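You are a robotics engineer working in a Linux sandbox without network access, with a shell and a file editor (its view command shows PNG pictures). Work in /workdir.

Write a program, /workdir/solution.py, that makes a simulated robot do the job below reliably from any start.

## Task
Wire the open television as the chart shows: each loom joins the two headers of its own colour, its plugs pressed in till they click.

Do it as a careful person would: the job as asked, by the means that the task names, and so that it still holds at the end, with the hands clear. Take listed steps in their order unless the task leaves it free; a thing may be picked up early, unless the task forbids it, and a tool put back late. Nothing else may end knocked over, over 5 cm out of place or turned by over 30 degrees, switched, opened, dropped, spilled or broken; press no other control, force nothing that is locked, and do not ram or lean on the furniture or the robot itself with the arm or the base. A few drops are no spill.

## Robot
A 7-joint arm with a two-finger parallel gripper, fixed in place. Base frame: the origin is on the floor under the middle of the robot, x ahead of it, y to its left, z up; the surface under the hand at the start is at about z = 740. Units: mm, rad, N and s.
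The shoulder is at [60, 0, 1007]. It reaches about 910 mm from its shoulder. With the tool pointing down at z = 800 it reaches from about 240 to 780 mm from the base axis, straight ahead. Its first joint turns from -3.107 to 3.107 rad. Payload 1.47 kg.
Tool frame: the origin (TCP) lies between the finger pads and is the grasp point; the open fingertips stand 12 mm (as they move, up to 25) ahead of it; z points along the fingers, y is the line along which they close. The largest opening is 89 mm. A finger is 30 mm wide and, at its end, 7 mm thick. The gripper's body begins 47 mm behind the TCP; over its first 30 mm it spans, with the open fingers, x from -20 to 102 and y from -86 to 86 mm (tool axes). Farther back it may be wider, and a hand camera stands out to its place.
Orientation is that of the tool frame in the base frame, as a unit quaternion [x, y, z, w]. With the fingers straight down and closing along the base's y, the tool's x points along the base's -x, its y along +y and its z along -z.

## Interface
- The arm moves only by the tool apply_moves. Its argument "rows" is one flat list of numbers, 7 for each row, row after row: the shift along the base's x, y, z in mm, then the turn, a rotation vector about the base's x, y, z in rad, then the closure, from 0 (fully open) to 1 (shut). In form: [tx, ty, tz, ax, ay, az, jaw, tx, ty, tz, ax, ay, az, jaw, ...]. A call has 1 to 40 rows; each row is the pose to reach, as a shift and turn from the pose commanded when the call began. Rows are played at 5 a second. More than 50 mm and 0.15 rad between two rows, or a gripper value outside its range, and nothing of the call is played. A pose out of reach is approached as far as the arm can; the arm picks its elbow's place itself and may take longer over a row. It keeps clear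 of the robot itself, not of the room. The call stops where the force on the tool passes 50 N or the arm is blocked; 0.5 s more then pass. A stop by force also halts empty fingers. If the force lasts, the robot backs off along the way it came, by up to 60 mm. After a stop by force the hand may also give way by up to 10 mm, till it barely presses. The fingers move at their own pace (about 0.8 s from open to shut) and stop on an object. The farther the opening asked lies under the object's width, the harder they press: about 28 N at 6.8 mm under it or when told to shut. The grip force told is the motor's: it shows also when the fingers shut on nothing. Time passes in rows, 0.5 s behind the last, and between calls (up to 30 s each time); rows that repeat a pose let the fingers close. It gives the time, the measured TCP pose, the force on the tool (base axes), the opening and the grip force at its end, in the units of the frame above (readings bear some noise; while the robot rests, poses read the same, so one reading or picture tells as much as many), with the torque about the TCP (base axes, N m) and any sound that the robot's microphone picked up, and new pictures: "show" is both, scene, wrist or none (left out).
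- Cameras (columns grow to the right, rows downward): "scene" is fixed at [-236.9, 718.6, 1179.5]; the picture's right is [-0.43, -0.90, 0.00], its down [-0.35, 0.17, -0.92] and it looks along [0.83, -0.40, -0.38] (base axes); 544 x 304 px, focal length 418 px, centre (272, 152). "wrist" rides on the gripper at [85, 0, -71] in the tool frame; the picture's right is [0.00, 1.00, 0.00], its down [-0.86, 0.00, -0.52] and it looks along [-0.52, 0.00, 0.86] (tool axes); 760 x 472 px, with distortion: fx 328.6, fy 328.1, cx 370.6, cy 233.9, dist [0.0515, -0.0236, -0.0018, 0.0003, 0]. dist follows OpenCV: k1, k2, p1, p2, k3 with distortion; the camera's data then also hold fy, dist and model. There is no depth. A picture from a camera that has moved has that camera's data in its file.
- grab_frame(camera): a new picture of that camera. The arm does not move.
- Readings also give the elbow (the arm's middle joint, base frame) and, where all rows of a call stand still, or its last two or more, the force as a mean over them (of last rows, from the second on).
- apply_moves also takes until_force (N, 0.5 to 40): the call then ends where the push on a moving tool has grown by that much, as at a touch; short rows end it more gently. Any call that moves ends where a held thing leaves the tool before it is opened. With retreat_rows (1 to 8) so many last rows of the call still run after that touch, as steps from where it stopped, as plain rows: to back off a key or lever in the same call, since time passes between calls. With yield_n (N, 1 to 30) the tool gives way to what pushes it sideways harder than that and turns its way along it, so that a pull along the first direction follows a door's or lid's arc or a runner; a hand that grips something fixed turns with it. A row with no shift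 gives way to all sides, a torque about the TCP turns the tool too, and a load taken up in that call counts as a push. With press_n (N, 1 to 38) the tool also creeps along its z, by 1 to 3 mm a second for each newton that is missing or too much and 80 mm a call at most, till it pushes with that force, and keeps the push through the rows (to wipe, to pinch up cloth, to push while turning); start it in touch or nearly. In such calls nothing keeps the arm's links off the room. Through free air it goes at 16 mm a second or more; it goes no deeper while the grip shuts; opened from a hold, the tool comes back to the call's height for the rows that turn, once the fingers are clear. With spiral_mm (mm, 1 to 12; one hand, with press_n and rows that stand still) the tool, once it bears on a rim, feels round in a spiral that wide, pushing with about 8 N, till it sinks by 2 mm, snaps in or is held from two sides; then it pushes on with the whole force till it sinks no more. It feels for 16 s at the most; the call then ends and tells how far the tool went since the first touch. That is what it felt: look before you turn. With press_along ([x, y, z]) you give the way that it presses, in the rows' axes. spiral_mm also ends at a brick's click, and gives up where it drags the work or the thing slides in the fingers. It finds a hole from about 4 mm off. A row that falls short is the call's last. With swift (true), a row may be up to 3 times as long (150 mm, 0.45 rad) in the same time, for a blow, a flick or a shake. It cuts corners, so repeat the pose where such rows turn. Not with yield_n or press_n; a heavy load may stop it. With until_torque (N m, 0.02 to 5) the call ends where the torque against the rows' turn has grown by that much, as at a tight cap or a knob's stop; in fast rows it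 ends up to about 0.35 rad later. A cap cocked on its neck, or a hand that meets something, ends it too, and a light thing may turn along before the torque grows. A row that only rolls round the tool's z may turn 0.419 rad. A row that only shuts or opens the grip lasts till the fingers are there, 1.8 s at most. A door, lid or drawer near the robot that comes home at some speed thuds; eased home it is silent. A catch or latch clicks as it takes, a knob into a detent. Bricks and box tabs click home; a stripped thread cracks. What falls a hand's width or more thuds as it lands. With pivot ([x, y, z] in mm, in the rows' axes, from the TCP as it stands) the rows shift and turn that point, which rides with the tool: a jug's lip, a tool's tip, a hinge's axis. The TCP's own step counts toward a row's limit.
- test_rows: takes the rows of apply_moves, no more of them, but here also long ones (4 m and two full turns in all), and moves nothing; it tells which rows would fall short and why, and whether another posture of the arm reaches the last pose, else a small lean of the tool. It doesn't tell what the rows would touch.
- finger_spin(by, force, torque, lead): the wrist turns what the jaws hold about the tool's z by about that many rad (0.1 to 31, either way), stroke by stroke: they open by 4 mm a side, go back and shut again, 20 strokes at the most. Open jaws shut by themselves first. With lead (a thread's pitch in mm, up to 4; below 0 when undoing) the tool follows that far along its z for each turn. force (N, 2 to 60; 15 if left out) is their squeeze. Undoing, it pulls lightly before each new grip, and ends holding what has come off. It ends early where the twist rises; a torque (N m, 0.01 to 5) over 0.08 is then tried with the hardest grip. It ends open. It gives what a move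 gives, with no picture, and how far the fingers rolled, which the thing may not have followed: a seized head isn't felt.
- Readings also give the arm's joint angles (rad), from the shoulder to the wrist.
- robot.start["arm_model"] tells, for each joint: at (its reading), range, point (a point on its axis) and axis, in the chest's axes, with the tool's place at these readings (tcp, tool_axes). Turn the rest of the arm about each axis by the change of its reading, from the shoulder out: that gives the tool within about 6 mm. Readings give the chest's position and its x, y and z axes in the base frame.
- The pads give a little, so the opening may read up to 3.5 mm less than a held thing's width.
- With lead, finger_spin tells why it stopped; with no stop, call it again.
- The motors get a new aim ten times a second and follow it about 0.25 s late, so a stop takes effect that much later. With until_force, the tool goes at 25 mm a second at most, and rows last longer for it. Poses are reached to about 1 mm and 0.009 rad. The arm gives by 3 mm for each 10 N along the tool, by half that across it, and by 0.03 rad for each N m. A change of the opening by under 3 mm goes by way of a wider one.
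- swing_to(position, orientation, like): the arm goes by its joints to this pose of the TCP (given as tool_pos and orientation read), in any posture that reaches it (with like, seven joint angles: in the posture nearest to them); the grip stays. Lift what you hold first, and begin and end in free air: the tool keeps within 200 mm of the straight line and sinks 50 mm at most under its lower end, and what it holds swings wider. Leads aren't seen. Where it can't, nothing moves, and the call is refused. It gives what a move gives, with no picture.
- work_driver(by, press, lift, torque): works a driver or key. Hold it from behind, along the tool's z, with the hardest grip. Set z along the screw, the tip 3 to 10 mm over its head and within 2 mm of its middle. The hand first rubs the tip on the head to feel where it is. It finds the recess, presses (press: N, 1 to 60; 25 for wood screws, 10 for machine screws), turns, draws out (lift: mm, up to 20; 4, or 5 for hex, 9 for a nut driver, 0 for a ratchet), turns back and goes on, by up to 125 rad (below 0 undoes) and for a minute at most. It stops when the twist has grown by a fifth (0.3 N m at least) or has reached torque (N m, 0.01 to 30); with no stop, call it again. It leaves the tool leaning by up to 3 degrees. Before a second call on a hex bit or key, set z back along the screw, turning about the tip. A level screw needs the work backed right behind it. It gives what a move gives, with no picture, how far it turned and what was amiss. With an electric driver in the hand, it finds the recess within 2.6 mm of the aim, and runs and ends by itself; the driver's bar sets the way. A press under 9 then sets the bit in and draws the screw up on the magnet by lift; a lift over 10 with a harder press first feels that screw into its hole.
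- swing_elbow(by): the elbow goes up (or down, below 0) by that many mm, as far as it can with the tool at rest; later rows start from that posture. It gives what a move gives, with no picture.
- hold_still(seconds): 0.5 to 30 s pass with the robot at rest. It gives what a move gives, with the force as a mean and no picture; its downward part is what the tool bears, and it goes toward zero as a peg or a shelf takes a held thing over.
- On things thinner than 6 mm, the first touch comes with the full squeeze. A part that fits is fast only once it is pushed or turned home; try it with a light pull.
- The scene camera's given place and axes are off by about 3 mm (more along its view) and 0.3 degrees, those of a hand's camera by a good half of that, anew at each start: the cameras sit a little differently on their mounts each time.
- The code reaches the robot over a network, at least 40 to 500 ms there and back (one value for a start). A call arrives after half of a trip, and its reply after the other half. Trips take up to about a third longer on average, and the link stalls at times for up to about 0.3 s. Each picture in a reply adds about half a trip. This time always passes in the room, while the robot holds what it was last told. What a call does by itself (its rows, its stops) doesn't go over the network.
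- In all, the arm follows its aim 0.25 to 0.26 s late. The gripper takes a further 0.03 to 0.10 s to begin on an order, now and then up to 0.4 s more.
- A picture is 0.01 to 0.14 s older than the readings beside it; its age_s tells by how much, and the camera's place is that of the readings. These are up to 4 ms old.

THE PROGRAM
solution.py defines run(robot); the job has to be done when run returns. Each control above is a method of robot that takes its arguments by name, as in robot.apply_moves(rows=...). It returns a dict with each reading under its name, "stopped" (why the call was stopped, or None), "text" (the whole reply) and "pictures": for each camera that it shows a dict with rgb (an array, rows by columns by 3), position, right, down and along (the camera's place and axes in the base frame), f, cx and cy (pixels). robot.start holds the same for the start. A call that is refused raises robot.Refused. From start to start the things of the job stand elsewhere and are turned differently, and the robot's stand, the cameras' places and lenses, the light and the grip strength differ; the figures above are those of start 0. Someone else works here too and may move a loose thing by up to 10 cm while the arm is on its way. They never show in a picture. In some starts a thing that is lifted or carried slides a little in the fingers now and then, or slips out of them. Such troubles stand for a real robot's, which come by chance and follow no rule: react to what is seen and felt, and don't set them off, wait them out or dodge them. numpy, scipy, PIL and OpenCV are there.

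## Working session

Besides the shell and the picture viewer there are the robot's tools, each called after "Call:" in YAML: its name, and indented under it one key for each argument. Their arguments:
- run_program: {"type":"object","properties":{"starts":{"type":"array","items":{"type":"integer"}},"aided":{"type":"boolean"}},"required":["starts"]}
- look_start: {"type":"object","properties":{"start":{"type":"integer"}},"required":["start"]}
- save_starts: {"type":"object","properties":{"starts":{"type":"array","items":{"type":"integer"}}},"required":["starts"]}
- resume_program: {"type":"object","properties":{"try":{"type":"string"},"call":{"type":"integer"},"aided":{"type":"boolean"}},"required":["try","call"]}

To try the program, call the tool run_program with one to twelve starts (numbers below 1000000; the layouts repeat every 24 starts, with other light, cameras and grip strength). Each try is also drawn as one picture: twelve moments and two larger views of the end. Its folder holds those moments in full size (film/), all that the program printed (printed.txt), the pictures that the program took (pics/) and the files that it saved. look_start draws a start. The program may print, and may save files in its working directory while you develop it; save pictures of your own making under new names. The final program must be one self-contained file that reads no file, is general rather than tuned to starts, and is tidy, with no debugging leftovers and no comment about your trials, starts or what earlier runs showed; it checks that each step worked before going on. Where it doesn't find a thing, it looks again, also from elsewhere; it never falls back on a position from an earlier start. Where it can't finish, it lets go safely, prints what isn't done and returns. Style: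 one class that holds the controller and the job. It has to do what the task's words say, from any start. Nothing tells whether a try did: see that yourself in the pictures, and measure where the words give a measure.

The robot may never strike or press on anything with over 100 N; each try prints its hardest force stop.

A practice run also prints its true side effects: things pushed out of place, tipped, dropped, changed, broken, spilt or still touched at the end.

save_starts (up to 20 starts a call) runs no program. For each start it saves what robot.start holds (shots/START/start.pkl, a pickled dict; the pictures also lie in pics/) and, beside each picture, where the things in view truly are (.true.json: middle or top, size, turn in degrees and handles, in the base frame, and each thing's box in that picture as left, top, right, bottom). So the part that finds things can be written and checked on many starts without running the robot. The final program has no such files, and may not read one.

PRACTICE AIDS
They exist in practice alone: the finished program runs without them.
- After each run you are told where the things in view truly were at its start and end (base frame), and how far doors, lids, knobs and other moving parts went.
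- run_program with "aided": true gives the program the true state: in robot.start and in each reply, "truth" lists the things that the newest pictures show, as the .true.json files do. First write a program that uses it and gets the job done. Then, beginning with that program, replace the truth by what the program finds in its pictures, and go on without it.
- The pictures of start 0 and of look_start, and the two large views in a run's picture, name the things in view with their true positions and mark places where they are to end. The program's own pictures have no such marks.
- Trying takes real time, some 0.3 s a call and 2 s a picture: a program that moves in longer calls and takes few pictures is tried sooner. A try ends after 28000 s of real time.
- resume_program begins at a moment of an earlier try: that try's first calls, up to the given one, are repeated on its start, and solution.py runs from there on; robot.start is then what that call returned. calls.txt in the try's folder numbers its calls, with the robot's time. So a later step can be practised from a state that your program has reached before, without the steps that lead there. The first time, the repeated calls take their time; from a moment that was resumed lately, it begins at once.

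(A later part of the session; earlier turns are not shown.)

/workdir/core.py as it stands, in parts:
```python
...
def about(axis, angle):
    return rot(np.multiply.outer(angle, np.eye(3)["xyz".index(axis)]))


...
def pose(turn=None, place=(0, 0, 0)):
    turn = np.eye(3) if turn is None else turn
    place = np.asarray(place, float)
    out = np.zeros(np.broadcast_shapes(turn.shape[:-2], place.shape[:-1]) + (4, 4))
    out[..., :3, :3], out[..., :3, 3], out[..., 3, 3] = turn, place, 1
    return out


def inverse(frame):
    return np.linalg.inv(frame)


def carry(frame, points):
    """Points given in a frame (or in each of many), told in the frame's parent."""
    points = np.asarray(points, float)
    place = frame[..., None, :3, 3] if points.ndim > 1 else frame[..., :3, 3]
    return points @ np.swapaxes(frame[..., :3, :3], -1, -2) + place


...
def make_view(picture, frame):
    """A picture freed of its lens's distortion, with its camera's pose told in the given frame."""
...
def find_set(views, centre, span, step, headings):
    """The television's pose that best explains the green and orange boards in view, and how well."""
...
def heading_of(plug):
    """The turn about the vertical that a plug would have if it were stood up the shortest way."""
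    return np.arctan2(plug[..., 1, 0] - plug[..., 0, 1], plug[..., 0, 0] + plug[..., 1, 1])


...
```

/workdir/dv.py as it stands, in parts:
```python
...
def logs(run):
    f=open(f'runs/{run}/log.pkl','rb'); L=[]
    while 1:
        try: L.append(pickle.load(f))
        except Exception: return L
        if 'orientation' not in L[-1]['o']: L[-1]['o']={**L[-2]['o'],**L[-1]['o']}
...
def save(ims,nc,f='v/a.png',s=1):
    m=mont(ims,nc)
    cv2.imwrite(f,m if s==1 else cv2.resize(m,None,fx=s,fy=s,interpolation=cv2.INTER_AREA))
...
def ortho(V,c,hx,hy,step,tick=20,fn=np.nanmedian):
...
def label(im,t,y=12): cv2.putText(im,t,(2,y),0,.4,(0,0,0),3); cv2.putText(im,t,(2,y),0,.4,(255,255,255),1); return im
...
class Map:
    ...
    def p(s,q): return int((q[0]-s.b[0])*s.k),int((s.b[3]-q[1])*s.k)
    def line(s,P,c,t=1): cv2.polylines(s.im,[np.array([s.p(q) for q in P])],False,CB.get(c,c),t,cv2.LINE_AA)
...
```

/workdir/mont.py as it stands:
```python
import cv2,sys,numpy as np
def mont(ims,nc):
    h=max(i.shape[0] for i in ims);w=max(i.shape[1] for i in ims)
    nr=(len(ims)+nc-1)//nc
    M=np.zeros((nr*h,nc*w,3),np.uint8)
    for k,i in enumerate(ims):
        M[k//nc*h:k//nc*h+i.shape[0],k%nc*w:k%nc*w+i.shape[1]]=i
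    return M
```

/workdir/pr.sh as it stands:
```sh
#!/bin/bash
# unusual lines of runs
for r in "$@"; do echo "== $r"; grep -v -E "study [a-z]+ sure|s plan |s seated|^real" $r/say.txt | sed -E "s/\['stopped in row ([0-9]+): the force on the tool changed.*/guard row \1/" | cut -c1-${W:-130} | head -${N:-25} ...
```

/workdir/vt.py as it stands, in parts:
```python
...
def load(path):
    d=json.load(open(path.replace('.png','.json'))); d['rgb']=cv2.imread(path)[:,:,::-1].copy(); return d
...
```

Call:
run_program:
  starts: [25,26,27,28,30,31,33,34,35,36]

```text
start 25: the program ran to its end; ended at 748 s after 252 calls; force stops 0; side effects: none; picture: runs/016_start25/film.png
truly, at the start (base frame, mm): white loom middle [474.0, 84.0, 755.0]; white loom plug middle [461.0, 104.0, 757.0], turned 145.0 degrees; white loom plug middle [509.0, 76.0, 757.0], turned -1.0 degrees; red loom middle [525.0, -421.0, 755.0]; red loom plug middle [446.0, -449.0, 757.0], turned -116.0 degrees; red loom plug middle [525.0, -371.0, 757.0], turned -80.0 degrees; blue loom middle [486.0, 165.0, 753.0]; blue loom plug middle [448.0, 123.0, 757.0], turned 77.0 degrees; blue loom plug middle [520.0, 199.0, 757.0], turned -79.0 degrees; green loom middle [493.0, -536.0, 753.0]; yellow loom middle [505.0, 243.0, 754.0]; yellow loom plug middle [445.0, 191.0, 757.0], turned 8.0 degrees; yellow loom plug middle [525.0, 269.0, 757.0], turned -69.0 degrees; orange loom middle [478.0, -541.0, 754.0]; open television middle [493.0, -152.0, 763.0], turned -90.0 degrees; job board middle [493.0, -152.0, 747.0], turned -90.0 degrees
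truly, at the end (base frame, mm): white loom middle [480.0, -145.0, 775.0]; white loom plug middle [481.0, -192.0, 777.0], turned -88.0 degrees; white loom plug middle [470.0, -100.0, 777.0], turned 92.0 degrees; red loom middle [598.0, -60.0, 772.0]; red loom plug middle [526.0, -100.0, 777.0], turned -92.0 degrees; red loom plug middle [584.0, -12.0, 778.0], turned -86.0 degrees; blue loom middle [554.0, -167.0, 773.0]; blue loom plug middle [531.0, -204.0, 777.0], turned 92.0 degrees; blue loom plug middle [585.0, -139.0, 777.0], turned -88.0 degrees; green loom middle [412.0, -169.0, 781.0]; green loom plug middle [400.0, -75.0, 777.0], turned 91.0 degrees; green loom plug middle [441.0, -223.0, 777.0], turned -90.0 degrees; yellow loom middle [414.0, -241.0, 772.0]; yellow loom plug middle [482.0, -287.0, 777.0], turned 92.0 degrees; yellow loom plug middle [399.0, -231.0, 777.0], turned 90.0 degrees; orange loom middle [468.0, -216.0, 774.0]
SEATED 12 at 747.9
real 801 s, in calls 692 s, cpu 83

start 26: the program ran to its end; ended at 882 s after 298 calls; force stops 0; side effects: none; picture: runs/016_start26/film.png
truly, at the start (base frame, mm): white loom middle [320.0, 468.0, 760.0]; white loom plug middle [318.0, 390.0, 757.0], turned 92.0 degrees; white loom plug middle [322.0, 546.0, 757.0], turned -87.0 degrees; red loom middle [667.0, 65.0, 765.0]; blue loom middle [284.0, 522.0, 756.0]; blue loom plug middle [267.0, 441.0, 757.0], turned 52.0 degrees; blue loom plug middle [273.0, 596.0, 757.0], turned -101.0 degrees; green loom middle [802.0, 36.0, 753.0]; yellow loom middle [251.0, 527.0, 754.0]; yellow loom plug middle [221.0, 472.0, 757.0], turned -64.0 degrees; yellow loom plug middle [306.0, 549.0, 757.0], turned 139.0 degrees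; orange loom middle [798.0, -16.0, 753.0]; orange loom plug middle [742.0, -91.0, 757.0], turned -125.0 degrees; orange loom plug middle [793.0, 70.0, 757.0], turned 64.0 degrees
truly, at the end (base frame, mm): white loom middle [491.0, 242.0, 778.0]; white loom plug middle [457.0, 280.0, 777.0], turned -43.0 degrees; white loom plug middle [529.0, 222.0, 777.0], turned 136.0 degrees; red loom middle [507.0, 388.0, 784.0]; red loom plug middle [476.0, 423.0, 777.0], turned -49.0 degrees; red loom plug middle [497.0, 320.0, 777.0], turned -41.0 degrees; blue loom middle [551.0, 297.0, 778.0]; blue loom plug middle [573.0, 248.0, 777.0], turned 133.0 degrees; blue loom plug middle [567.0, 332.0, 777.0], turned 134.0 degrees; green loom middle [591.0, 144.0, 776.0]; green loom plug middle [614.0, 149.0, 775.0], turned -138.0 degrees; green loom plug middle [634.0, 166.0, 776.0], turned -131.0 degrees; yellow loom middle [558.0, 124.0, 772.0]; yellow loom plug middle [596.0, 154.0, 777.0], turned 134.0 degrees; yellow loom plug middle [498.0, 137.0, 777.0], turned -46.0 degrees; orange loom middle [529.0, 174.0, 783.0]
Not done: 2 of the green loom's plugs not seated.
SEATED 10 at 881.9
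real 1039 s, in calls 890 s, cpu 123

start 27: the program ran to its end; ended at 822 s after 287 calls; force stops 0; side effects: none; picture: runs/016_start27/film.png
truly, at the start (base frame, mm): white loom middle [268.0, 489.0, 754.0]; white loom plug middle [222.0, 437.0, 757.0], turned 94.0 degrees; white loom plug middle [313.0, 518.0, 760.0], turned -100.0 degrees; red loom middle [477.0, 87.0, 748.0]; red loom plug middle [389.0, 144.0, 750.0], turned -145.0 degrees; red loom plug middle [551.0, 28.0, 751.0], turned -17.0 degrees; blue loom middle [285.0, 600.0, 761.0]; blue loom plug middle [268.0, 511.0, 757.0], turned -72.0 degrees; blue loom plug middle [273.0, 667.0, 757.0], turned -17.0 degrees; green loom middle [806.0, 149.0, 762.0]; green loom plug middle [870.0, 110.0, 757.0], turned 85.0 degrees; green loom plug middle [792.0, 199.0, 757.0], turned -88.0 degrees; yellow loom middle [169.0, 470.0, 754.0]; orange loom middle [686.0, 20.0, 754.0]; orange loom plug middle [684.0, 99.0, 757.0], turned 148.0 degrees; orange loom plug middle [775.0, -29.0, 757.0], turned 34.0 degrees
truly, at the end (base frame, mm): white loom middle [507.0, 316.0, 774.0]; white loom plug middle [458.0, 353.0, 777.0], turned -45.0 degrees; white loom plug middle [528.0, 294.0, 778.0], turned 134.0 degrees; red loom middle [459.0, 442.0, 780.0]; red loom plug middle [477.0, 495.0, 777.0], turned 133.0 degrees; red loom plug middle [497.0, 392.0, 777.0], turned -41.0 degrees; blue loom middle [583.0, 344.0, 784.0]; blue loom plug middle [573.0, 320.0, 777.0], turned 135.0 degrees; blue loom plug middle [567.0, 404.0, 777.0], turned -45.0 degrees; green loom middle [442.0, 271.0, 776.0]; green loom plug middle [521.0, 244.0, 777.0], turned 132.0 degrees; green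 loom plug middle [389.0, 322.0, 777.0], turned -47.0 degrees; yellow loom middle [531.0, 190.0, 780.0]; yellow loom plug middle [497.0, 209.0, 777.0], turned 135.0 degrees; yellow loom plug middle [595.0, 226.0, 777.0], turned 133.0 degrees; orange loom middle [509.0, 230.0, 774.0]
SEATED 12 at 822.2
real 913 s, in calls 810 s, cpu 92

start 28: the program ran to its end; ended at 1509 s after 550 calls; force stops 1, the hardest at 50 N; side effects: none; picture: runs/016_start28/film.png
truly, at the start (base frame, mm): white loom middle [379.0, 578.0, 756.0]; white loom plug middle [323.0, 541.0, 757.0], turned -43.0 degrees; white loom plug middle [347.0, 600.0, 757.0], turned -78.0 degrees; red loom middle [708.0, 148.0, 755.0]; red loom plug middle [693.0, 86.0, 757.0], turned 53.0 degrees; blue loom middle [432.0, 572.0, 761.0]; blue loom plug middle [335.0, 578.0, 757.0], turned -123.0 degrees; blue loom plug middle [507.0, 602.0, 757.0], turned -158.0 degrees; green loom middle [752.0, 133.0, 753.0]; green loom plug middle [724.0, 19.0, 757.0], turned -59.0 degrees; yellow loom middle [236.0, 611.0, 754.0]; orange loom middle [622.0, 74.0, 753.0]; orange loom plug middle [609.0, 48.0, 751.0], turned 9.0 degrees; orange loom plug middle [594.0, 90.0, 757.0], turned 99.0 degrees; open television middle [527.0, 371.0, 763.0], turned -45.0 degrees; job board middle [527.0, 371.0, 747.0], turned -45.0 degrees
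truly, at the end (base frame, mm): white loom middle [522.0, 357.0, 780.0]; white loom plug middle [472.0, 390.0, 777.0], turned -47.0 degrees; white loom plug middle [545.0, 332.0, 778.0], turned 134.0 degrees; red loom middle [503.0, 483.0, 775.0]; red loom plug middle [489.0, 533.0, 777.0], turned -50.0 degrees; red loom plug middle [511.0, 430.0, 777.0], turned 131.0 degrees; blue loom middle [625.0, 412.0, 776.0]; blue loom plug middle [588.0, 360.0, 778.0], turned -46.0 degrees; blue loom plug middle [580.0, 443.0, 778.0], turned -43.0 degrees; green loom middle [464.0, 320.0, 777.0]; green loom plug middle [538.0, 283.0, 777.0], turned 135.0 degrees; green loom plug middle [404.0, 358.0, 777.0], turned -45.0 degrees; yellow loom middle [536.0, 225.0, 776.0]; yellow loom plug middle [514.0, 247.0, 777.0], turned 136.0 degrees; orange loom middle [565.0, 314.0, 778.0]; orange loom plug middle [460.0, 303.0, 777.0], turned -42.0 degrees
SEATED 12 at 1509.1
real 1823 s, in calls 1622 s, cpu 181

start 30: the program ran to its end; ended at 895 s after 325 calls; force stops 0; side effects: none; picture: runs/016_start30/film.png
truly, at the start (base frame, mm): white loom middle [394.0, 496.0, 755.0]; white loom plug middle [358.0, 507.0, 757.0], turned -169.0 degrees; white loom plug middle [383.0, 565.0, 757.0], turned -158.0 degrees; red loom middle [733.0, 140.0, 755.0]; red loom plug middle [728.0, 51.0, 757.0], turned -28.0 degrees; red loom plug middle [770.0, 170.0, 757.0], turned 41.0 degrees; blue loom middle [331.0, 522.0, 754.0]; blue loom plug middle [339.0, 510.0, 757.0], turned -136.0 degrees; blue loom plug middle [363.0, 570.0, 757.0], turned 75.0 degrees; green loom middle [712.0, 45.0, 761.0]; green loom plug middle [705.0, -73.0, 750.0],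 turned -16.0 degrees; green loom plug middle [650.0, 117.0, 757.0], turned -43.0 degrees; yellow loom middle [311.0, 533.0, 758.0]; orange loom middle [842.0, 88.0, 753.0]; orange loom plug middle [782.0, 24.0, 757.0], turned 37.0 degrees; orange loom plug middle [863.0, 140.0, 757.0], turned -98.0 degrees
truly, at the end (base frame, mm): white loom middle [522.0, 296.0, 803.0]; white loom plug middle [511.0, 357.0, 778.0], turned 136.0 degrees; white loom plug middle [583.0, 300.0, 779.0], turned 135.0 degrees; red loom middle [536.0, 447.0, 777.0]; red loom plug middle [550.0, 397.0, 777.0], turned -47.0 degrees; red loom plug middle [529.0, 500.0, 777.0], turned 133.0 degrees; blue loom middle [654.0, 397.0, 774.0]; blue loom plug middle [619.0, 409.0, 777.0], turned -43.0 degrees; blue loom plug middle [626.0, 326.0, 777.0], turned -47.0 degrees; green loom middle [471.0, 260.0, 789.0]; green loom plug middle [442.0, 326.0, 777.0], turned 135.0 degrees; green loom plug middle [575.0, 250.0, 777.0], turned 136.0 degrees; yellow loom middle [582.0, 182.0, 776.0]; yellow loom plug middle [650.0, 232.0, 777.0], turned 138.0 degrees; orange loom middle [563.0, 263.0, 781.0]; orange loom plug middle [498.0, 271.0, 777.0], turned 135.0 degrees
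SEATED 12 at 895.1
real 1050 s, in calls 887 s, cpu 129

start 31: the program ran to its end; ended at 1661 s after 596 calls; force stops 10, the hardest at 57 N; side effects: none; picture: runs/016_start31/film.png
truly, at the start (base frame, mm): white loom middle [272.0, 205.0, 755.0]; white loom plug middle [220.0, 270.0, 750.0], turned 125.0 degrees; white loom plug middle [329.0, 137.0, 750.0], turned -35.0 degrees; red loom middle [739.0, 17.0, 753.0]; red loom plug middle [738.0, -38.0, 757.0], turned 140.0 degrees; red loom plug middle [740.0, 73.0, 757.0], turned -43.0 degrees; blue loom middle [432.0, 581.0, 754.0]; blue loom plug middle [497.0, 556.0, 750.0], turned -106.0 degrees; blue loom plug middle [372.0, 618.0, 757.0], turned 90.0 degrees; green loom middle [763.0, -9.0, 754.0]; green loom plug middle [756.0, -82.0, 757.0], turned 39.0 degrees; green loom plug middle [795.0, -57.0, 757.0], turned 18.0 degrees; yellow loom middle [224.0, 455.0, 754.0]; yellow loom plug middle [158.0, 392.0, 750.0], turned -3.0 degrees; yellow loom plug middle [286.0, 450.0, 757.0], turned -19.0 degrees; orange loom middle [808.0, -123.0, 752.0]
truly, at the end (base frame, mm): white loom middle [272.0, 205.0, 755.0]; white loom plug middle [220.0, 270.0, 750.0], turned 125.0 degrees; white loom plug middle [329.0, 137.0, 750.0], turned -35.0 degrees; red loom middle [549.0, 332.0, 775.0]; red loom plug middle [561.0, 279.0, 777.0], turned 138.0 degrees; red loom plug middle [542.0, 383.0, 777.0], turned -42.0 degrees; blue loom middle [623.0, 242.0, 783.0]; blue loom plug middle [631.0, 290.0, 777.0], turned 135.0 degrees; blue loom plug middle [579.0, 223.0, 772.0], turned 160.0 degrees; green loom middle [479.0, 138.0, 769.0]; green loom plug middle [451.0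, 211.0, 778.0], turned 138.0 degrees; yellow loom middle [587.0, 65.0, 776.0]; orange loom middle [565.0, 136.0, 772.0]; orange loom plug middle [505.0, 155.0, 777.0], turned 136.0 degrees; open television middle [572.0, 218.0, 763.0], turned -47.0 degrees; job board middle [572.0, 218.0, 747.0], turned -46.0 degrees
Not done: 1 of the blue loom's plugs not seated.
Not done: 2 of the white loom's plugs not seated.
SEATED 9 at 1660.4
real 1895 s, in calls 1675 s, cpu 209

start 33: the program ran to its end; ended at 677 s after 225 calls; force stops 0; side effects: none; picture: runs/016_start33/film.png
truly, at the start (base frame, mm): white loom middle [362.0, 128.0, 756.0]; white loom plug middle [390.0, 202.0, 757.0], turned -151.0 degrees; white loom plug middle [349.0, 107.0, 758.0], turned -175.0 degrees; red loom middle [427.0, -448.0, 755.0]; red loom plug middle [401.0, -479.0, 757.0], turned 87.0 degrees; red loom plug middle [515.0, -424.0, 757.0], turned 135.0 degrees; blue loom middle [463.0, 149.0, 755.0]; blue loom plug middle [450.0, 121.0, 757.0], turned 103.0 degrees; blue loom plug middle [520.0, 199.0, 757.0], turned -177.0 degrees; green loom middle [462.0, -529.0, 754.0]; green loom plug middle [376.0, -549.0, 757.0], turned 177.0 degrees; green loom plug middle [550.0, -441.0, 757.0], turned 151.0 degrees; yellow loom middle [456.0, 195.0, 755.0]; yellow loom plug middle [477.0, 162.0, 758.0], turned 89.0 degrees; yellow loom plug middle [524.0, 219.0, 757.0], turned 133.0 degrees; orange loom middle [464.0, -514.0, 755.0]
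truly, at the end (base frame, mm): white loom middle [478.0, -160.0, 773.0]; white loom plug middle [463.0, -108.0, 777.0], turned -90.0 degrees; white loom plug middle [473.0, -200.0, 777.0], turned 92.0 degrees; red loom middle [591.0, -75.0, 772.0]; red loom plug middle [577.0, -20.0, 777.0], turned -88.0 degrees; red loom plug middle [519.0, -108.0, 777.0], turned -88.0 degrees; blue loom middle [547.0, -174.0, 782.0]; blue loom plug middle [523.0, -212.0, 777.0], turned -89.0 degrees; blue loom plug middle [578.0, -148.0, 777.0], turned 89.0 degrees; green loom middle [429.0, -157.0, 779.0]; green loom plug middle [393.0, -82.0, 777.0], turned 92.0 degrees; green loom plug middle [433.0, -230.0, 777.0], turned -87.0 degrees; yellow loom middle [418.0, -279.0, 784.0]; yellow loom plug middle [473.0, -295.0, 777.0], turned 90.0 degrees; yellow loom plug middle [392.0, -238.0, 777.0], turned -90.0 degrees; orange loom middle [473.0, -209.0, 781.0]
SEATED 12 at 676.9
real 845 s, in calls 747 s, cpu 81

start 34: the program ran to its end; ended at 927 s after 329 calls; force stops 0; side effects: none; picture: runs/016_start34/film.png
truly, at the start (base frame, mm): white loom middle [271.0, 493.0, 760.0]; white loom plug middle [201.0, 422.0, 757.0], turned -43.0 degrees; white loom plug middle [324.0, 552.0, 757.0], turned -107.0 degrees; red loom middle [708.0, 136.0, 754.0]; blue loom middle [289.0, 619.0, 765.0]; blue loom plug middle [309.0, 569.0, 757.0], turned -72.0 degrees; blue loom plug middle [253.0, 672.0, 756.0], turned 134.0 degrees; green loom middle [658.0, -25.0, 752.0]; green loom plug middle [554.0, 0.0, 750.0], turned -116.0 degrees; green loom plug middle [681.0, 19.0, 757.0], turned -156.0 degrees; yellow loom middle [317.0, 615.0, 756.0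]; yellow loom plug middle [250.0, 631.0, 761.0], turned 8.0 degrees; yellow loom plug middle [414.0, 588.0, 757.0], turned 58.0 degrees; orange loom middle [801.0, 14.0, 752.0]; orange loom plug middle [777.0, -56.0, 757.0], turned 155.0 degrees; open television middle [536.0, 304.0, 763.0], turned -45.0 degrees
truly, at the end (base frame, mm): white loom middle [537.0, 301.0, 784.0]; white loom plug middle [484.0, 325.0, 777.0], turned -46.0 degrees; white loom plug middle [556.0, 268.0, 777.0], turned -47.0 degrees; red loom middle [528.0, 407.0, 775.0]; red loom plug middle [501.0, 469.0, 777.0], turned -50.0 degrees; red loom plug middle [523.0, 366.0, 777.0], turned 137.0 degrees; blue loom middle [594.0, 334.0, 784.0]; blue loom plug middle [600.0, 295.0, 777.0], turned 137.0 degrees; blue loom plug middle [593.0, 378.0, 777.0], turned -43.0 degrees; green loom middle [459.0, 214.0, 789.0]; green loom plug middle [416.0, 294.0, 777.0], turned 138.0 degrees; green loom plug middle [549.0, 218.0, 777.0], turned 134.0 degrees; yellow loom middle [567.0, 160.0, 784.0]; yellow loom plug middle [524.0, 183.0, 777.0], turned -44.0 degrees; yellow loom plug middle [624.0, 201.0, 777.0], turned 136.0 degrees; orange loom middle [571.0, 227.0, 782.0]
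SEATED 12 at 926.7
real 1156 s, in calls 1047 s, cpu 93

start 35: the program ran to its end; ended at 625 s after 235 calls; force stops 0; side effects: none; picture: runs/016_start35/film.png
truly, at the start (base frame, mm): white loom middle [158.0, 578.0, 754.0]; white loom plug middle [146.0, 576.0, 757.0], turned 98.0 degrees; white loom plug middle [170.0, 635.0, 757.0], turned -122.0 degrees; red loom middle [536.0, 181.0, 754.0]; red loom plug middle [516.0, 122.0, 757.0], turned -114.0 degrees; red loom plug middle [557.0, 241.0, 757.0], turned 74.0 degrees; blue loom middle [110.0, 641.0, 756.0]; blue loom plug middle [127.0, 581.0, 757.0], turned -13.0 degrees; blue loom plug middle [151.0, 640.0, 757.0], turned 66.0 degrees; green loom middle [548.0, -52.0, 745.0]; green loom plug middle [603.0, -27.0, 751.0], turned -118.0 degrees; green loom plug middle [494.0, 1.0, 750.0], turned 130.0 degrees; yellow loom middle [40.0, 510.0, 754.0]; yellow loom plug middle [64.0, 430.0, 750.0], turned 7.0 degrees; orange loom middle [635.0, 217.0, 754.0]; orange loom plug middle [695.0, 307.0, 750.0], turned 86.0 degrees
truly, at the end (base frame, mm): white loom middle [313.0, 406.0, 780.0]; white loom plug middle [298.0, 428.0, 777.0], turned -44.0 degrees; white loom plug middle [370.0, 370.0, 777.0], turned 135.0 degrees; red loom middle [312.0, 516.0, 776.0]; red loom plug middle [338.0, 468.0, 777.0], turned -48.0 degrees; blue loom middle [428.0, 442.0, 775.0]; blue loom plug middle [407.0, 481.0, 777.0], turned 135.0 degrees; blue loom plug middle [414.0, 397.0, 777.0], turned -45.0 degrees; green loom middle [268.0, 322.0, 764.0]; green loom plug middle [363.0, 321.0, 777.0], turned 136.0 degrees; green loom plug middle [230.0, 397.0, 777.0], turned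 133.0 degrees; yellow loom middle [399.0, 272.0, 773.0]; yellow loom plug middle [437.0, 303.0, 777.0], turned 136.0 degrees; yellow loom plug middle [339.0, 285.0, 777.0], turned -49.0 degrees; orange loom middle [355.0, 317.0, 782.0]; orange loom plug middle [471.0, 343.0, 777.0], turned 133.0 degrees
SEATED 12 at 625.0
real 714 s, in calls 623 s, cpu 73

start 36: the program ran to its end; ended at 750 s after 261 calls; force stops 0; side effects: none; picture: runs/016_start36/film.png
truly, at the start (base frame, mm): white loom middle [349.0, 433.0, 753.0]; white loom plug middle [323.0, 399.0, 757.0], turned -160.0 degrees; white loom plug middle [347.0, 458.0, 757.0], turned 46.0 degrees; red loom middle [855.0, -79.0, 752.0]; red loom plug middle [883.0, -40.0, 757.0], turned -113.0 degrees; red loom plug middle [834.0, -65.0, 757.0], turned 92.0 degrees; blue loom middle [188.0, 531.0, 750.0]; blue loom plug middle [207.0, 574.0, 753.0], turned -30.0 degrees; blue loom plug middle [188.0, 486.0, 758.0], turned 180.0 degrees; green loom middle [756.0, -37.0, 752.0]; green loom plug middle [725.0, -122.0, 757.0], turned -160.0 degrees; green loom plug middle [774.0, 76.0, 757.0], turned -116.0 degrees; yellow loom middle [283.0, 585.0, 753.0]; orange loom middle [727.0, -75.0, 754.0]; orange loom plug middle [690.0, -180.0, 751.0], turned -137.0 degrees; orange loom plug middle [755.0, 38.0, 757.0], turned 74.0 degrees
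truly, at the end (base frame, mm): white loom middle [517.0, 203.0, 777.0]; white loom plug middle [475.0, 251.0, 777.0], turned 135.0 degrees; white loom plug middle [547.0, 193.0, 777.0], turned -44.0 degrees; red loom middle [519.0, 334.0, 777.0]; red loom plug middle [493.0, 394.0, 777.0], turned -50.0 degrees; red loom plug middle [514.0, 292.0, 778.0], turned 137.0 degrees; blue loom middle [587.0, 260.0, 783.0]; blue loom plug middle [584.0, 303.0, 778.0], turned -43.0 degrees; blue loom plug middle [590.0, 221.0, 778.0], turned -44.0 degrees; green loom middle [479.0, 167.0, 778.0]; green loom plug middle [540.0, 143.0, 777.0], turned -45.0 degrees; green loom plug middle [406.0, 220.0, 777.0], turned -46.0 degrees; yellow loom middle [571.0, 101.0, 777.0]; yellow loom plug middle [516.0, 109.0, 777.0], turned 135.0 degrees; yellow loom plug middle [614.0, 126.0, 777.0], turned -47.0 degrees; orange loom middle [554.0, 147.0, 774.0]
SEATED 12 at 749.6
real 894 s, in calls 786 s, cpu 90
```

```bash
cd /workdir; N=70 W=150 ./pr.sh runs/016_start26; N=45 W=330 ./pr.sh runs/016_start31
```

```text
== runs/016_start26
  10   44s search yellow sure 1.74 (-354 -54 16 y-18 t1) (-350 62 17 y-176 t5) | blue sure 1.59 (-406 71 17 y-57 t3) (-300 -43 17 y98 t7) | white sure
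  !call 176 guard row 7
 176  501s TAKE FAILED 24.9
 184  521s study+ orange sure 1.17 (188 -49 28 y11 t29)
  !call 189 guard row 6
 189  535s TAKE FAILED 24.8
 196  555s study+ orange sure 1.22 (188 -49 28 y11 t30)
  !call 202 guard row 7
  !call 206 guard row 6
 209  603s SWEEP 1 [12.  0.]
  !call 211 guard row 8
 214  618s PRESS FAILED [ 0.1  0.1 38.9]
 214  618s REST (178 29 31 y49 t0)
  !call 226 guard row 6
 226  650s TAKE FAILED 24.8
 233  667s study+ orange sure 1.25 (175 29 29 y38 t14)
 251  719s study green LOST
 261  752s search green LOST
 264  762s seats [0.34 0.23 0.45 0.45 0.45 0.43 0.34 0.41 0.57 0.34]
 273  792s search green LOST
 276  802s seats [0.47 0.14 0.44 0.47 0.4  0.42 0.35 0.35 0.55 0.35]
 285  840s search green LOST
 288  851s seats [0.35 0.19 0.39 0.42 0.37 0.46 0.22 0.37 0.51 0.27]
 298  882s search green LOST
== runs/016_start31
  15   62s search yellow sure 1.69 (-411 -180 11 y43 t8) (-365 -46 18 y29 t1) | blue sure 1.68 (-427 130 17 y136 t3) (-297 179 10 y-60 t13) | white LOST | orange sure 1.41 (360 62 17 y-122 t1) (463 -183 9 y73 t2) | green sure 1.58 (345 -72 17 y87 t1) (353 -26 17 y66 t1) | red sure 1.41 (220 23 17 y1 t1) (300 -55 17 y-175 t1)
  !call 160 ['stopped in row 6: the force on the tool passed its limit at ']
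  !call 162 ['stopped in row 3: the force on the tool passed its limit at ']
  !call 164 ['stopped in row 4: the force on the tool passed its limit at ']
  !call 167 ['stopped in row 5: the force on the tool passed its limit at ']
  !call 169 ['stopped in row 4: the force on the tool passed its limit at ']
 173  503s study+ blue sure 1.66 (-297 179 10 y-60 t9) (-428 130 17 y137 t1)
  !call 174 ['stopped in row 12: the force on the tool passed its limit at']
  !call 176 ['stopped in row 7: the force on the tool passed its limit at ']
  !call 178 ['stopped in row 2: the force on the tool passed its limit at ']
 179  516s TAKE FAILED 23.7
  !call 183 ['stopped in row 10: the force on the tool passed its limit at']
  !call 186 ['stopped in row 3: the force on the tool passed its limit at ']
 190  540s study+ blue sure 1.70 (-297 179 10 y-60 t10) (-428 130 17 y137 t1)
 209  594s study+ blue sure 1.64 (-45 -67 30 y149 t80)
 209  594s SHIFT blue (-45 -67 30 y149 t80) risk 7.8 at 67 lean 4
 214  605s REST (-69 -52 71 y88 t43)
  !call 215 guard row 11
 215  609s TRANSFER FAILED 2.8 stopped in row 11: the force on the tool changed by as much as was asked; the commanded pose now lies on the row's line, as far along as the tool got
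 223  630s study+ blue sure 1.60 (-57 -48 33 y-66 t87)
 223  630s SHIFT blue (-57 -48 33 y-66 t87) risk 6.7 at 41 lean 4
 228  641s REST (-78 -31 60 y-138 t43)
  !call 229 heard pop
 235  660s seats [ 0.42  0.52 -0.13  0.43  0.37  0.45  0.51  0.49  0.36]
 238  668s seats [-0.03]
 243  683s study+ blue sure 1.34 (42 -43 32 y-19 t89) (-83 -39 54 y-36 t94)
 243  683s SHIFT blue (42 -43 32 y-19 t89) risk 6.8 at 36 lean 9
 248  698s REST (-260 -50 20 y-45 t44)
 259  733s study+ blue sure 1.37 (-246 -40 16 y-17 t90) (-366 -47 22 y-67 t120)
 259  733s SHIFT blue (-246 -40 16 y-17 t90) risk 6.3 at 39 lean 5
 264  747s REST (-260 0 20 y0 t48)
 279  794s study+ blue UNSURE 1.27 (-330 -72 22 y93 t137)
 279  794s SHIFT blue (-266 -32 34 y173 t0) risk 1.5 at 19 lean 3
 284  805s REST (-260 0 18 y180 t0)
 295  833s study+ blue sure 1.70 (-297 -62 18 y-105 t89) (-237 47 16 y25 t3)
 313  882s seats [0.5  0.59 0.34 0.52 0.39 0.52 0.49 0.52 0.43]
 319  905s search blue sure 1.70 (-22 -79 30 y-66 t0) | white UNSURE 1.19 (147 -49 34 y24 t73)
 324  921s study+ blue sure 1.51 (-15 -55 31 y-101 t91)
 324  921s SHIFT blue (-15 -55 31 y-101 t91) risk 7.4 at 40 lean 17
 329  932s REST (-59 -39 60 y-90 t35)
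  !call 330 guard row 6
 330  935s TRANSFER FAILED 2.7 stopped in row 6: the force on the tool changed by as much as was asked; the commanded pose now lies on the row's line, as far along as the tool got
 336  948s SHIFT blue (-21 -50 32 y-107 t95) risk 7.9 at 45 lean 15
 342  960s REST (10 -77 47 y-32 t40)
  !call 343 guard row 5
```

```bash
cd /workdir && cat calls.py sv.py; python calls.py 016_start31 157 188 | cut -c1-190; python - <<'E'
from dv import *
L=logs('016_start31')
for n in (160,174): print(L[n]['o']['text'])
E
```

```text
from dv import *
from core import *
run=sys.argv[1]; L=logs(run); B=pickle.load(open(f'runs/{run}/cal.pkl','rb'))[0]
for l in L[int(sys.argv[2]):int(sys.argv[3])+1]:
    o=l['o']; T=inverse(B)@pose(Rotation.from_quat(o['orientation']).as_matrix(),o['tool_pos']); ln,h=lean_and_heading(T)
    print(l['n'],'%.0fs'%o['time'],'>'.join([w for w in l['who'] if w not in('run','h','f','put','play','<genexpr>')][-2:]),'tip',carry(T,(0,0,TIP)).round(1),'lean',np.degrees(ln[:2]).round(),'h%.0f'%np.degrees(h),'F',(B[:3,:3].T@o['wrist_force']).round(1),'op',o['opening'],'q7 %.1f'%o['joint angles'][6],o.get('heard') or '',(o['stopped'] or '')[:30],o.get('the tool went since the first touch',''))
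from dv import *
from core import *
ims=[]
for run in sys.argv[1:]:
    S=[s for s in states(run) if s['tag']=='survey']
    m=Map((-520,520,-230,250),.75); m.state(S[-1]); ims.append(label(m.im,run))
save(ims,2)
157 470s look>travel tip [  98.8 -136.9  145.4] lean [3. 2.] h93 F [-1.6  0.2  0. ] op 88.9 q7 -0.8   
158 474s look>travel tip [  16.7 -165.9  116.8] lean [-1. -1.] h-149 F [ 0.6 -0.1 -0.3] op 88.9 q7 -2.6   
159 478s look>travel tip [-333.6  137.9   89.4] lean [-6.  3.] h-110 F [-0.7  1.3  0.5] op 88.9 q7 -2.7   
160 481s look>travel tip [-374.9  160.    81.1] lean [ 8. -1.] h-177 F [-0.8  0.   0.1] op 88.9 q7 -1.5  stopped in row 6: the force on 
161 482s travel>raise_elbow tip [-375.2  159.7   81.7] lean [ 8. -1.] h-177 F [ 0.2 -0.1 -0.3] op 88.9 q7 -1.3   
162 483s look>travel tip [-381.3  163.8   82. ] lean [10. -2.] h170 F [-0.2 -5.6  1.8] op 88.9 q7 -1.1  stopped in row 3: the force on 
163 484s travel>raise_elbow tip [-381.4  163.7   81.9] lean [10. -2.] h170 F [ 0.3 -0.1 -0.4] op 88.9 q7 -1.1   
164 486s look>travel tip [-377.1  177.1   84.4] lean [12. -3.] h148 F [-1.7 -4.6  1.7] op 88.9 q7 -0.7  stopped in row 4: the force on 
165 487s travel>raise_elbow tip [-377.6  177.2   84.9] lean [12. -3.] h148 F [ 0.9 -0.7  0.4] op 88.9 q7 -0.7   
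166 489s look>travel tip [-367.3  170.3   85.5] lean [10. -0.] h150 F [ 0.4 -0.7 -0.2] op 88.9 q7 -0.8   
167 491s look>travel tip [-396.9  143.2   85.8] lean [10. -2.] h98 F [-1.9 -0.3  0.4] op 88.9 q7 0.2  stopped in row 5: the force on 
168 492s travel>raise_elbow tip [-396.5  142.9   86.1] lean [10. -2.] h98 F [ 0.5 -1.6  0.7] op 88.9 q7 0.2   
169 494s look>travel tip [-382.1  141.1   88.3] lean [ 7. -2.] h71 F [ 0.2  0.1 -0.3] op 88.9 q7 0.6  stopped in row 4: the force on 
170 495s travel>raise_elbow tip [-382.4  141.1   88.3] lean [ 7. -2.] h70 F [-0.3 -0.2 -0.2] op 88.3 q7 0.7   
171 497s look>travel tip [-348.3  142.2   83.6] lean [ 0. -1.] h45 F [-1.4 -0.5 -0.4] op 88.6 q7 1.0   
172 500s look>travel tip [-328.6  125.1   75.9] lean [ 2. 18.] h4 F [ 0.3 -1.4 -0.4] op 88.6 q7 1.4   
173 503s look>travel tip [-375.2  146.1   67.9] lean [12. -6.] h-37 F [ 0.2 -0.1  0.3] op 88.6 q7 2.4   
174 508s take>travel tip [-304.5  147.9   75.8] lean [9. 1.] h115 F [ 0.6 -0.2  0.4] op 31.1 q7 -0.2  stopped in row 12: the force o 
175 510s travel>raise_elbow tip [-304.4  148.    75.8] lean [9. 1.] h115 F [ 0.1 -0.3 -0.8] op 31.1 q7 -0.2   
176 512s take>travel tip [-284.2  181.2   80.1] lean [4. 3.] h-151 F [ 2.  -4.7  2.4] op 23.1 q7 -1.9  stopped in row 7: the force on 
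177 513s travel>raise_elbow tip [-283.9  181.1   80. ] lean [4. 3.] h-151 F [ 0.4 -0.3  0.4] op 23.1 q7 -2.0   
178 515s take>travel tip [-286.1  180.5   82.7] lean [5. 4.] h-151 F [ 0.8 -4.3  0.2] op 27.3 q7 -2.0  stopped in row 2: the force on 
179 516s travel>raise_elbow tip [-286.   180.8   82.4] lean [5. 4.] h-151 F [ 0.4 -0.1 -0.7] op 23.7 q7 -2.0   
180 518s let_go>grip_to tip [-285.5  179.7   81.7] lean [5. 4.] h-151 F [ 1.1 -2.5 -0.7] op 30.0 q7 -2.0   
181 519s let_go>move tip [-284.7  178.4  157.3] lean [5. 4.] h-151 F [-0.9  0.3  0.4] op 30.6 q7 -2.0   
182 521s look>travel tip [-345.6  119.9  116.8] lean [1. 2.] h-141 F [-0.2 -0.1  0. ] op 89.2 q7 -2.0   
183 524s look>travel tip [-328.8  124.7   90.5] lean [  1. -11.] h99 F [ 0.7 -1.   1.3] op 89.2 q7 0.1  stopped in row 10: the force o 
184 526s travel>raise_elbow tip [-329.3  124.4   90. ] lean [  1. -11.] h99 F [-0.5 -0.5 -0.7] op 89.2 q7 0.2   
185 528s look>travel tip [-324.6  123.2   91.8] lean [ -1. -10.] h99 F [-14.  -44.1 -10.9] op 89.2 q7 0.1   
186 529s look>travel tip [-320.5  125.6   89.6] lean [ 1. -9.] h84 F [ 0.9 -1.   0. ] op 89.2 q7 0.4  stopped in row 3: the force on 
187 530s travel>raise_elbow tip [-320.3  126.6   90.3] lean [ 1. -9.] h84 F [ 0.7 -0.5 -0.7] op 89.2 q7 0.4   
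188 533s look>travel tip [-355.5  115.9   79.5] lean [ 4. -0.] h6 F [-0.5 -0.5 -1. ] op 89.2 q7 1.6   
time: 480.6
tool_pos: [426.6, 597.4, 846.3]
orientation: [0.367, 0.927, 0.062, 0.042]
wrist_force: [-0.5, 0.6, 0.1]
torque: [-0.01, -0.04, 0.0]
opening: 88.9
grasp_force: 0.7
joint angles: [1.312, 0.88, -0.438, 1.201, 0.321, 0.993, -1.504]
elbow: [146.9, 241.6, 1156.1]
joints allow a turn about the tool's z of: [4.712, -1.745]
chest position: [0.0, 0.0, 1006.9]
chest axes: [[1.0, -0.0003, 0.0001], [0.0003, 1.0, 0.0001], [-0.0001, -0.0001, 1.0]]
stops so far: 1, the hardest at 50 N
stopped in row 6: the force on the tool passed its limit at 50 N (the readings are from after the stop); the commanded pose is now the measured one
time: 508.3
tool_pos: [466.7, 537.3, 840.9]
orientation: [0.825, 0.559, 0.076, -0.017]
wrist_force: [0.3, -0.6, 0.4]
torque: [0.12, 0.01, 0.03]
opening: 31.1
grasp_force: 0.0
joint angles: [0.812, 0.717, 0.157, 1.433, -0.161, 0.846, -0.171]
elbow: [215.9, 174.7, 1196.0]
joints allow a turn about the tool's z of: [3.665, -3.142]
chest position: [0.2, 0.2, 1006.9]
chest axes: [[1.0, 0.0003, -0.0002], [-0.0003, 1.0, 0.0], [0.0002, 0.0, 1.0]]
stops so far: 6, the hardest at 54 N
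stopped in row 12: the force on the tool passed its limit at 50 N (the readings are from after the stop); the commanded pose is now the measured one
```

View /workdir/runs/016_start31/film.png

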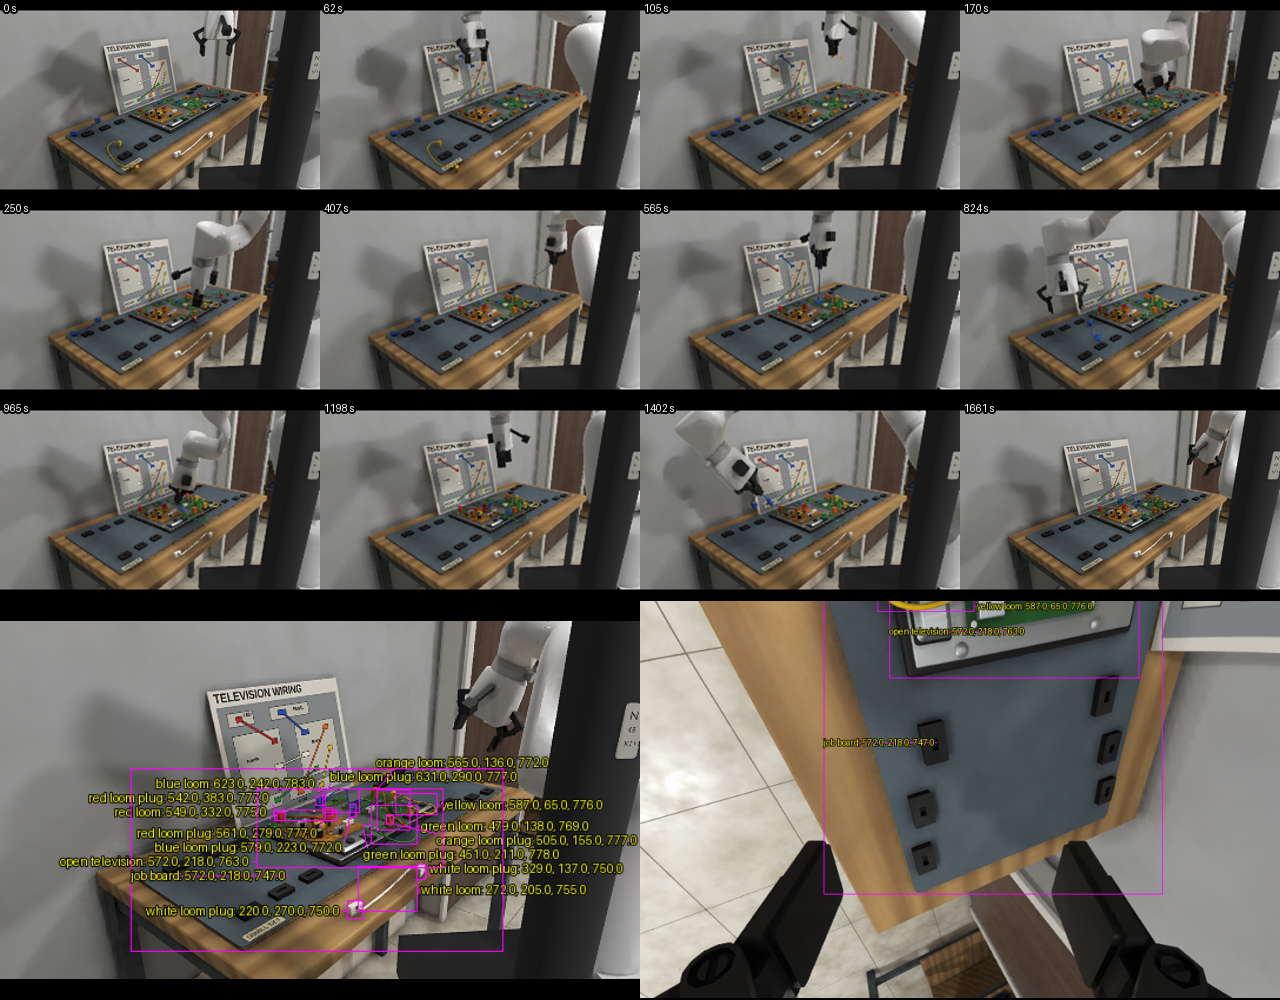

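```bash
cd /workdir && ls shots | tr '\n' ' '; cat > /tmp/t.py <<'E'
from dv import *
from core import *
import json
ims=[]; P=[]
for s in range(24):
    d=f'shots/{s}'
    if not os.path.exists(d): continue
    st=pickle.load(open(d+'/start.pkl','rb')); floor=pose(place=(0,0,740))
    vs=[make_view(p,floor) for p in st['pictures'].values()]
    sc,fr=find_set(vs,(200,0),700,6,np.radians(np.arange(-100,-39,5))); B=floor@fr
    T=sum([json.load(open(f)) for f in glob.glob(d+'/pics/*.true.json')],[])
    for t in T:
        if t['name']=='job board': B=pose(about('z',np.radians(t['yaw'])),(*t['centre'][:2],740))
    vs=[make_view(p,B) for p in st['pictures'].values()]
    im=ortho(vs,(0,0,0),640,420,4,tick=0)
    for y in (-300,-200,200,300): cv2.line(im,(0,(420-y)//4),(320,(420-y)//4),(255,0,255))
    for x in (-500,500): cv2.line(im,((x+640)//4,0),((x+640)//4,210),(255,0,255))
    ims.append(label(im,'%d %.0f %.0f %.0f'%(s,*B[:2,3],np.degrees(heading_of(B)))))
    P+=[(s,t['name'],*carry(inverse(B),np.array(t['centre']))[:2].round()) for t in T if 'loom' in t['name']]
save(ims,6)
print(sorted({p for p in P if abs(p[3])>170 or abs(p[2])>470 or abs(p[2])<200}))
E
python /tmp/t.py | sed 's/np.float64//g'
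```

```text
0 1 10 11 12 13 14 15 16 17 18 19 2 20 21 22 23 3 4 5 6 7 8 9 Traceback (most recent call last):
  File "/tmp/t.py", line 11, in <module>
    T=sum([json.load(open(f)) for f in glob.glob(d+'/pics/*.true.json')],[])
TypeError: can only concatenate list (not "dict") to list
```

View /workdir/v/a.png

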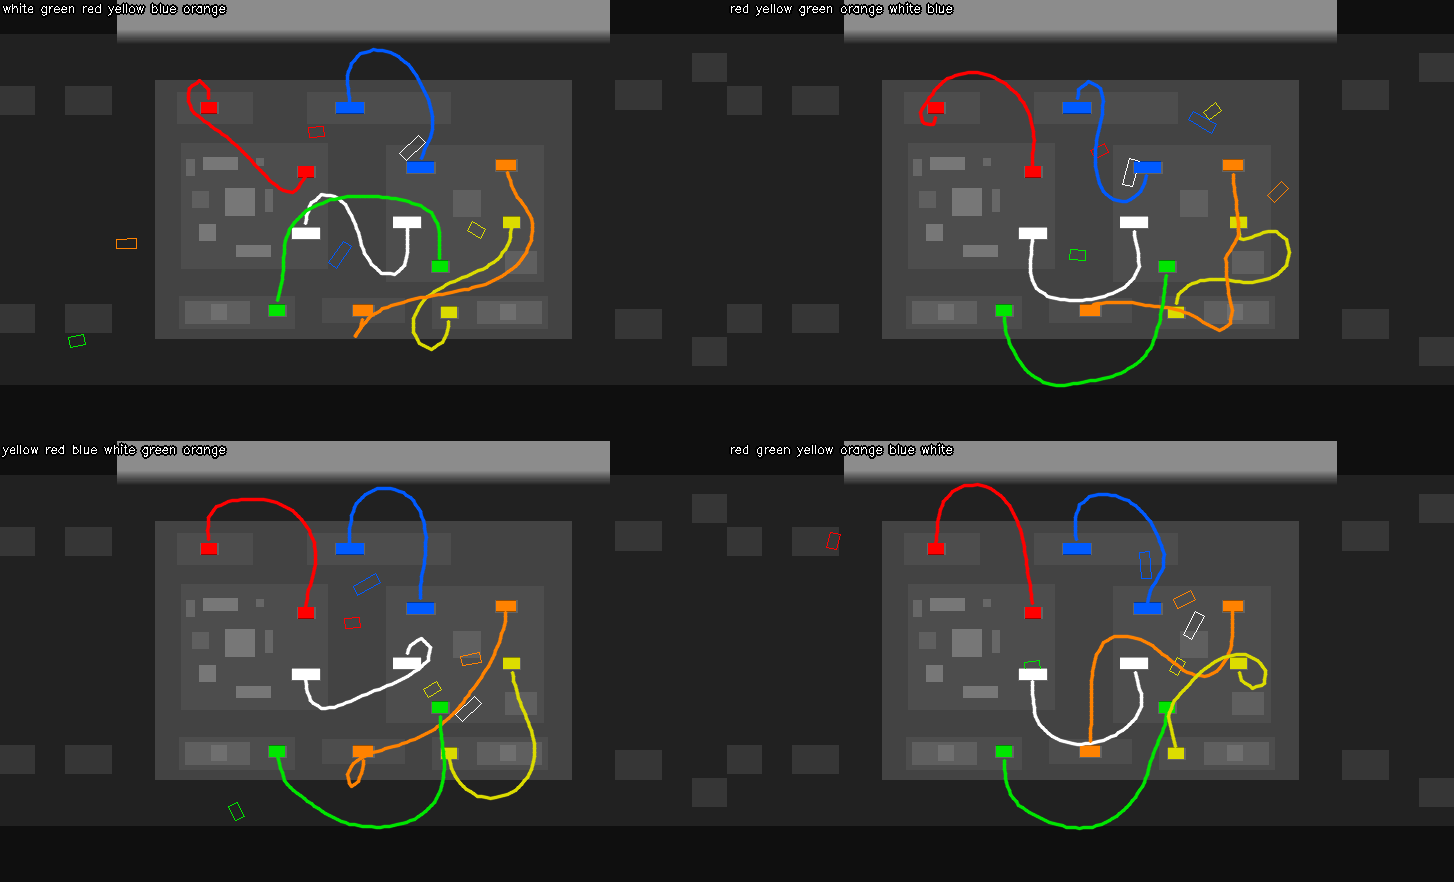

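```bash
cd /workdir && head -c 500 shots/7/pics/000_scene.true.json; echo; sed -i "s/json.load(open(f)) for f/json.load(open(f))['things'] for f/" /tmp/t.py; python /tmp/t.py | sed 's/np.float64//g; s/[()]//g'
```

```text
{"time_s": 0.0, "things": [{"name": "white loom", "centre": [272.0, 205.0, 755.0], "corners": [[208.0, 262.0, 756.0], [333.0, 142.0, 756.0], [338.0, 149.0, 755.0], [215.0, 267.0, 756.0]], "top_z": 756.0, "box": [190, 218, 257, 232]}, {"name": "white loom plug", "centre": [220.0, 270.0, 750.0], "size": [24.0, 9.0, 20.0], "yaw": 125.0, "tilt": 0, "foot_top_z": [740.0, 760.0], "box": [186, 223, 196, 228]}, {"name": "white loom plug", "centre": [329.0, 137.0, 750.0], "size": [24.0, 9.0, 20.0], "yaw"
[0, 'green loom', 163.0, -175.0, 0, 'green loom plug', 74.0, -202.0, 0, 'red loom plug', 197.0, -170.0, 0, 'white loom plug', -369.0, 182.0, 3, 'red loom', 147.0, -188.0, 3, 'red loom plug', 45.0, -210.0, 3, 'red loom plug', 241.0, -177.0, 4, 'blue loom plug', -175.0, 151.0, 5, 'orange loom', 501.0, 145.0, 5, 'yellow loom plug', -240.0, 220.0, 6, 'green loom plug', 387.0, -191.0, 7, 'blue loom plug', -298.0, 192.0, 7, 'orange loom plug', 453.0, -190.0, 7, 'white loom', -209.0, -216.0, 7, 'white loom plug', -291.0, -206.0, 7, 'white loom plug', -120.0, -223.0, 10, 'green loom plug', 225.0, -199.0, 11, 'green loom', 461.0, -181.0, 11, 'green loom plug', 385.0, -182.0, 11, 'green loom plug', 482.0, -124.0, 11, 'orange loom plug', 311.0, 177.0, 12, 'orange loom plug', 405.0, -175.0, 12, 'yellow loom plug', -480.0, 105.0, 14, 'yellow loom plug', -477.0, -58.0, 16, 'red loom plug', 122.0, -164.0, 17, 'green loom', 198.0, 14.0, 17, 'red loom plug', 321.0, -190.0, 17, 'yellow loom', -292.0, 200.0, 17, 'yellow loom plug', -315.0, 210.0, 17, 'yellow loom plug', -259.0, 210.0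, 18, 'white loom plug', -169.0, -163.0, 19, 'green loom', 389.0, -198.0, 19, 'green loom plug', 294.0, -188.0, 19, 'green loom plug', 481.0, -158.0, 21, 'orange loom plug', 392.0, 194.0, 22, 'orange loom', 370.0, -204.0, 22, 'red loom', 169.0, 114.0, 22, 'red loom plug', 138.0, 139.0, 22, 'red loom plug', 146.0, 170.0, 22, 'white loom plug', -364.0, -179.0, 23, 'green loom plug', 332.0, -205.0, 23, 'red loom plug', 242.0, -181.0, 23, 'red loom plug', 384.0, -207.0]
```

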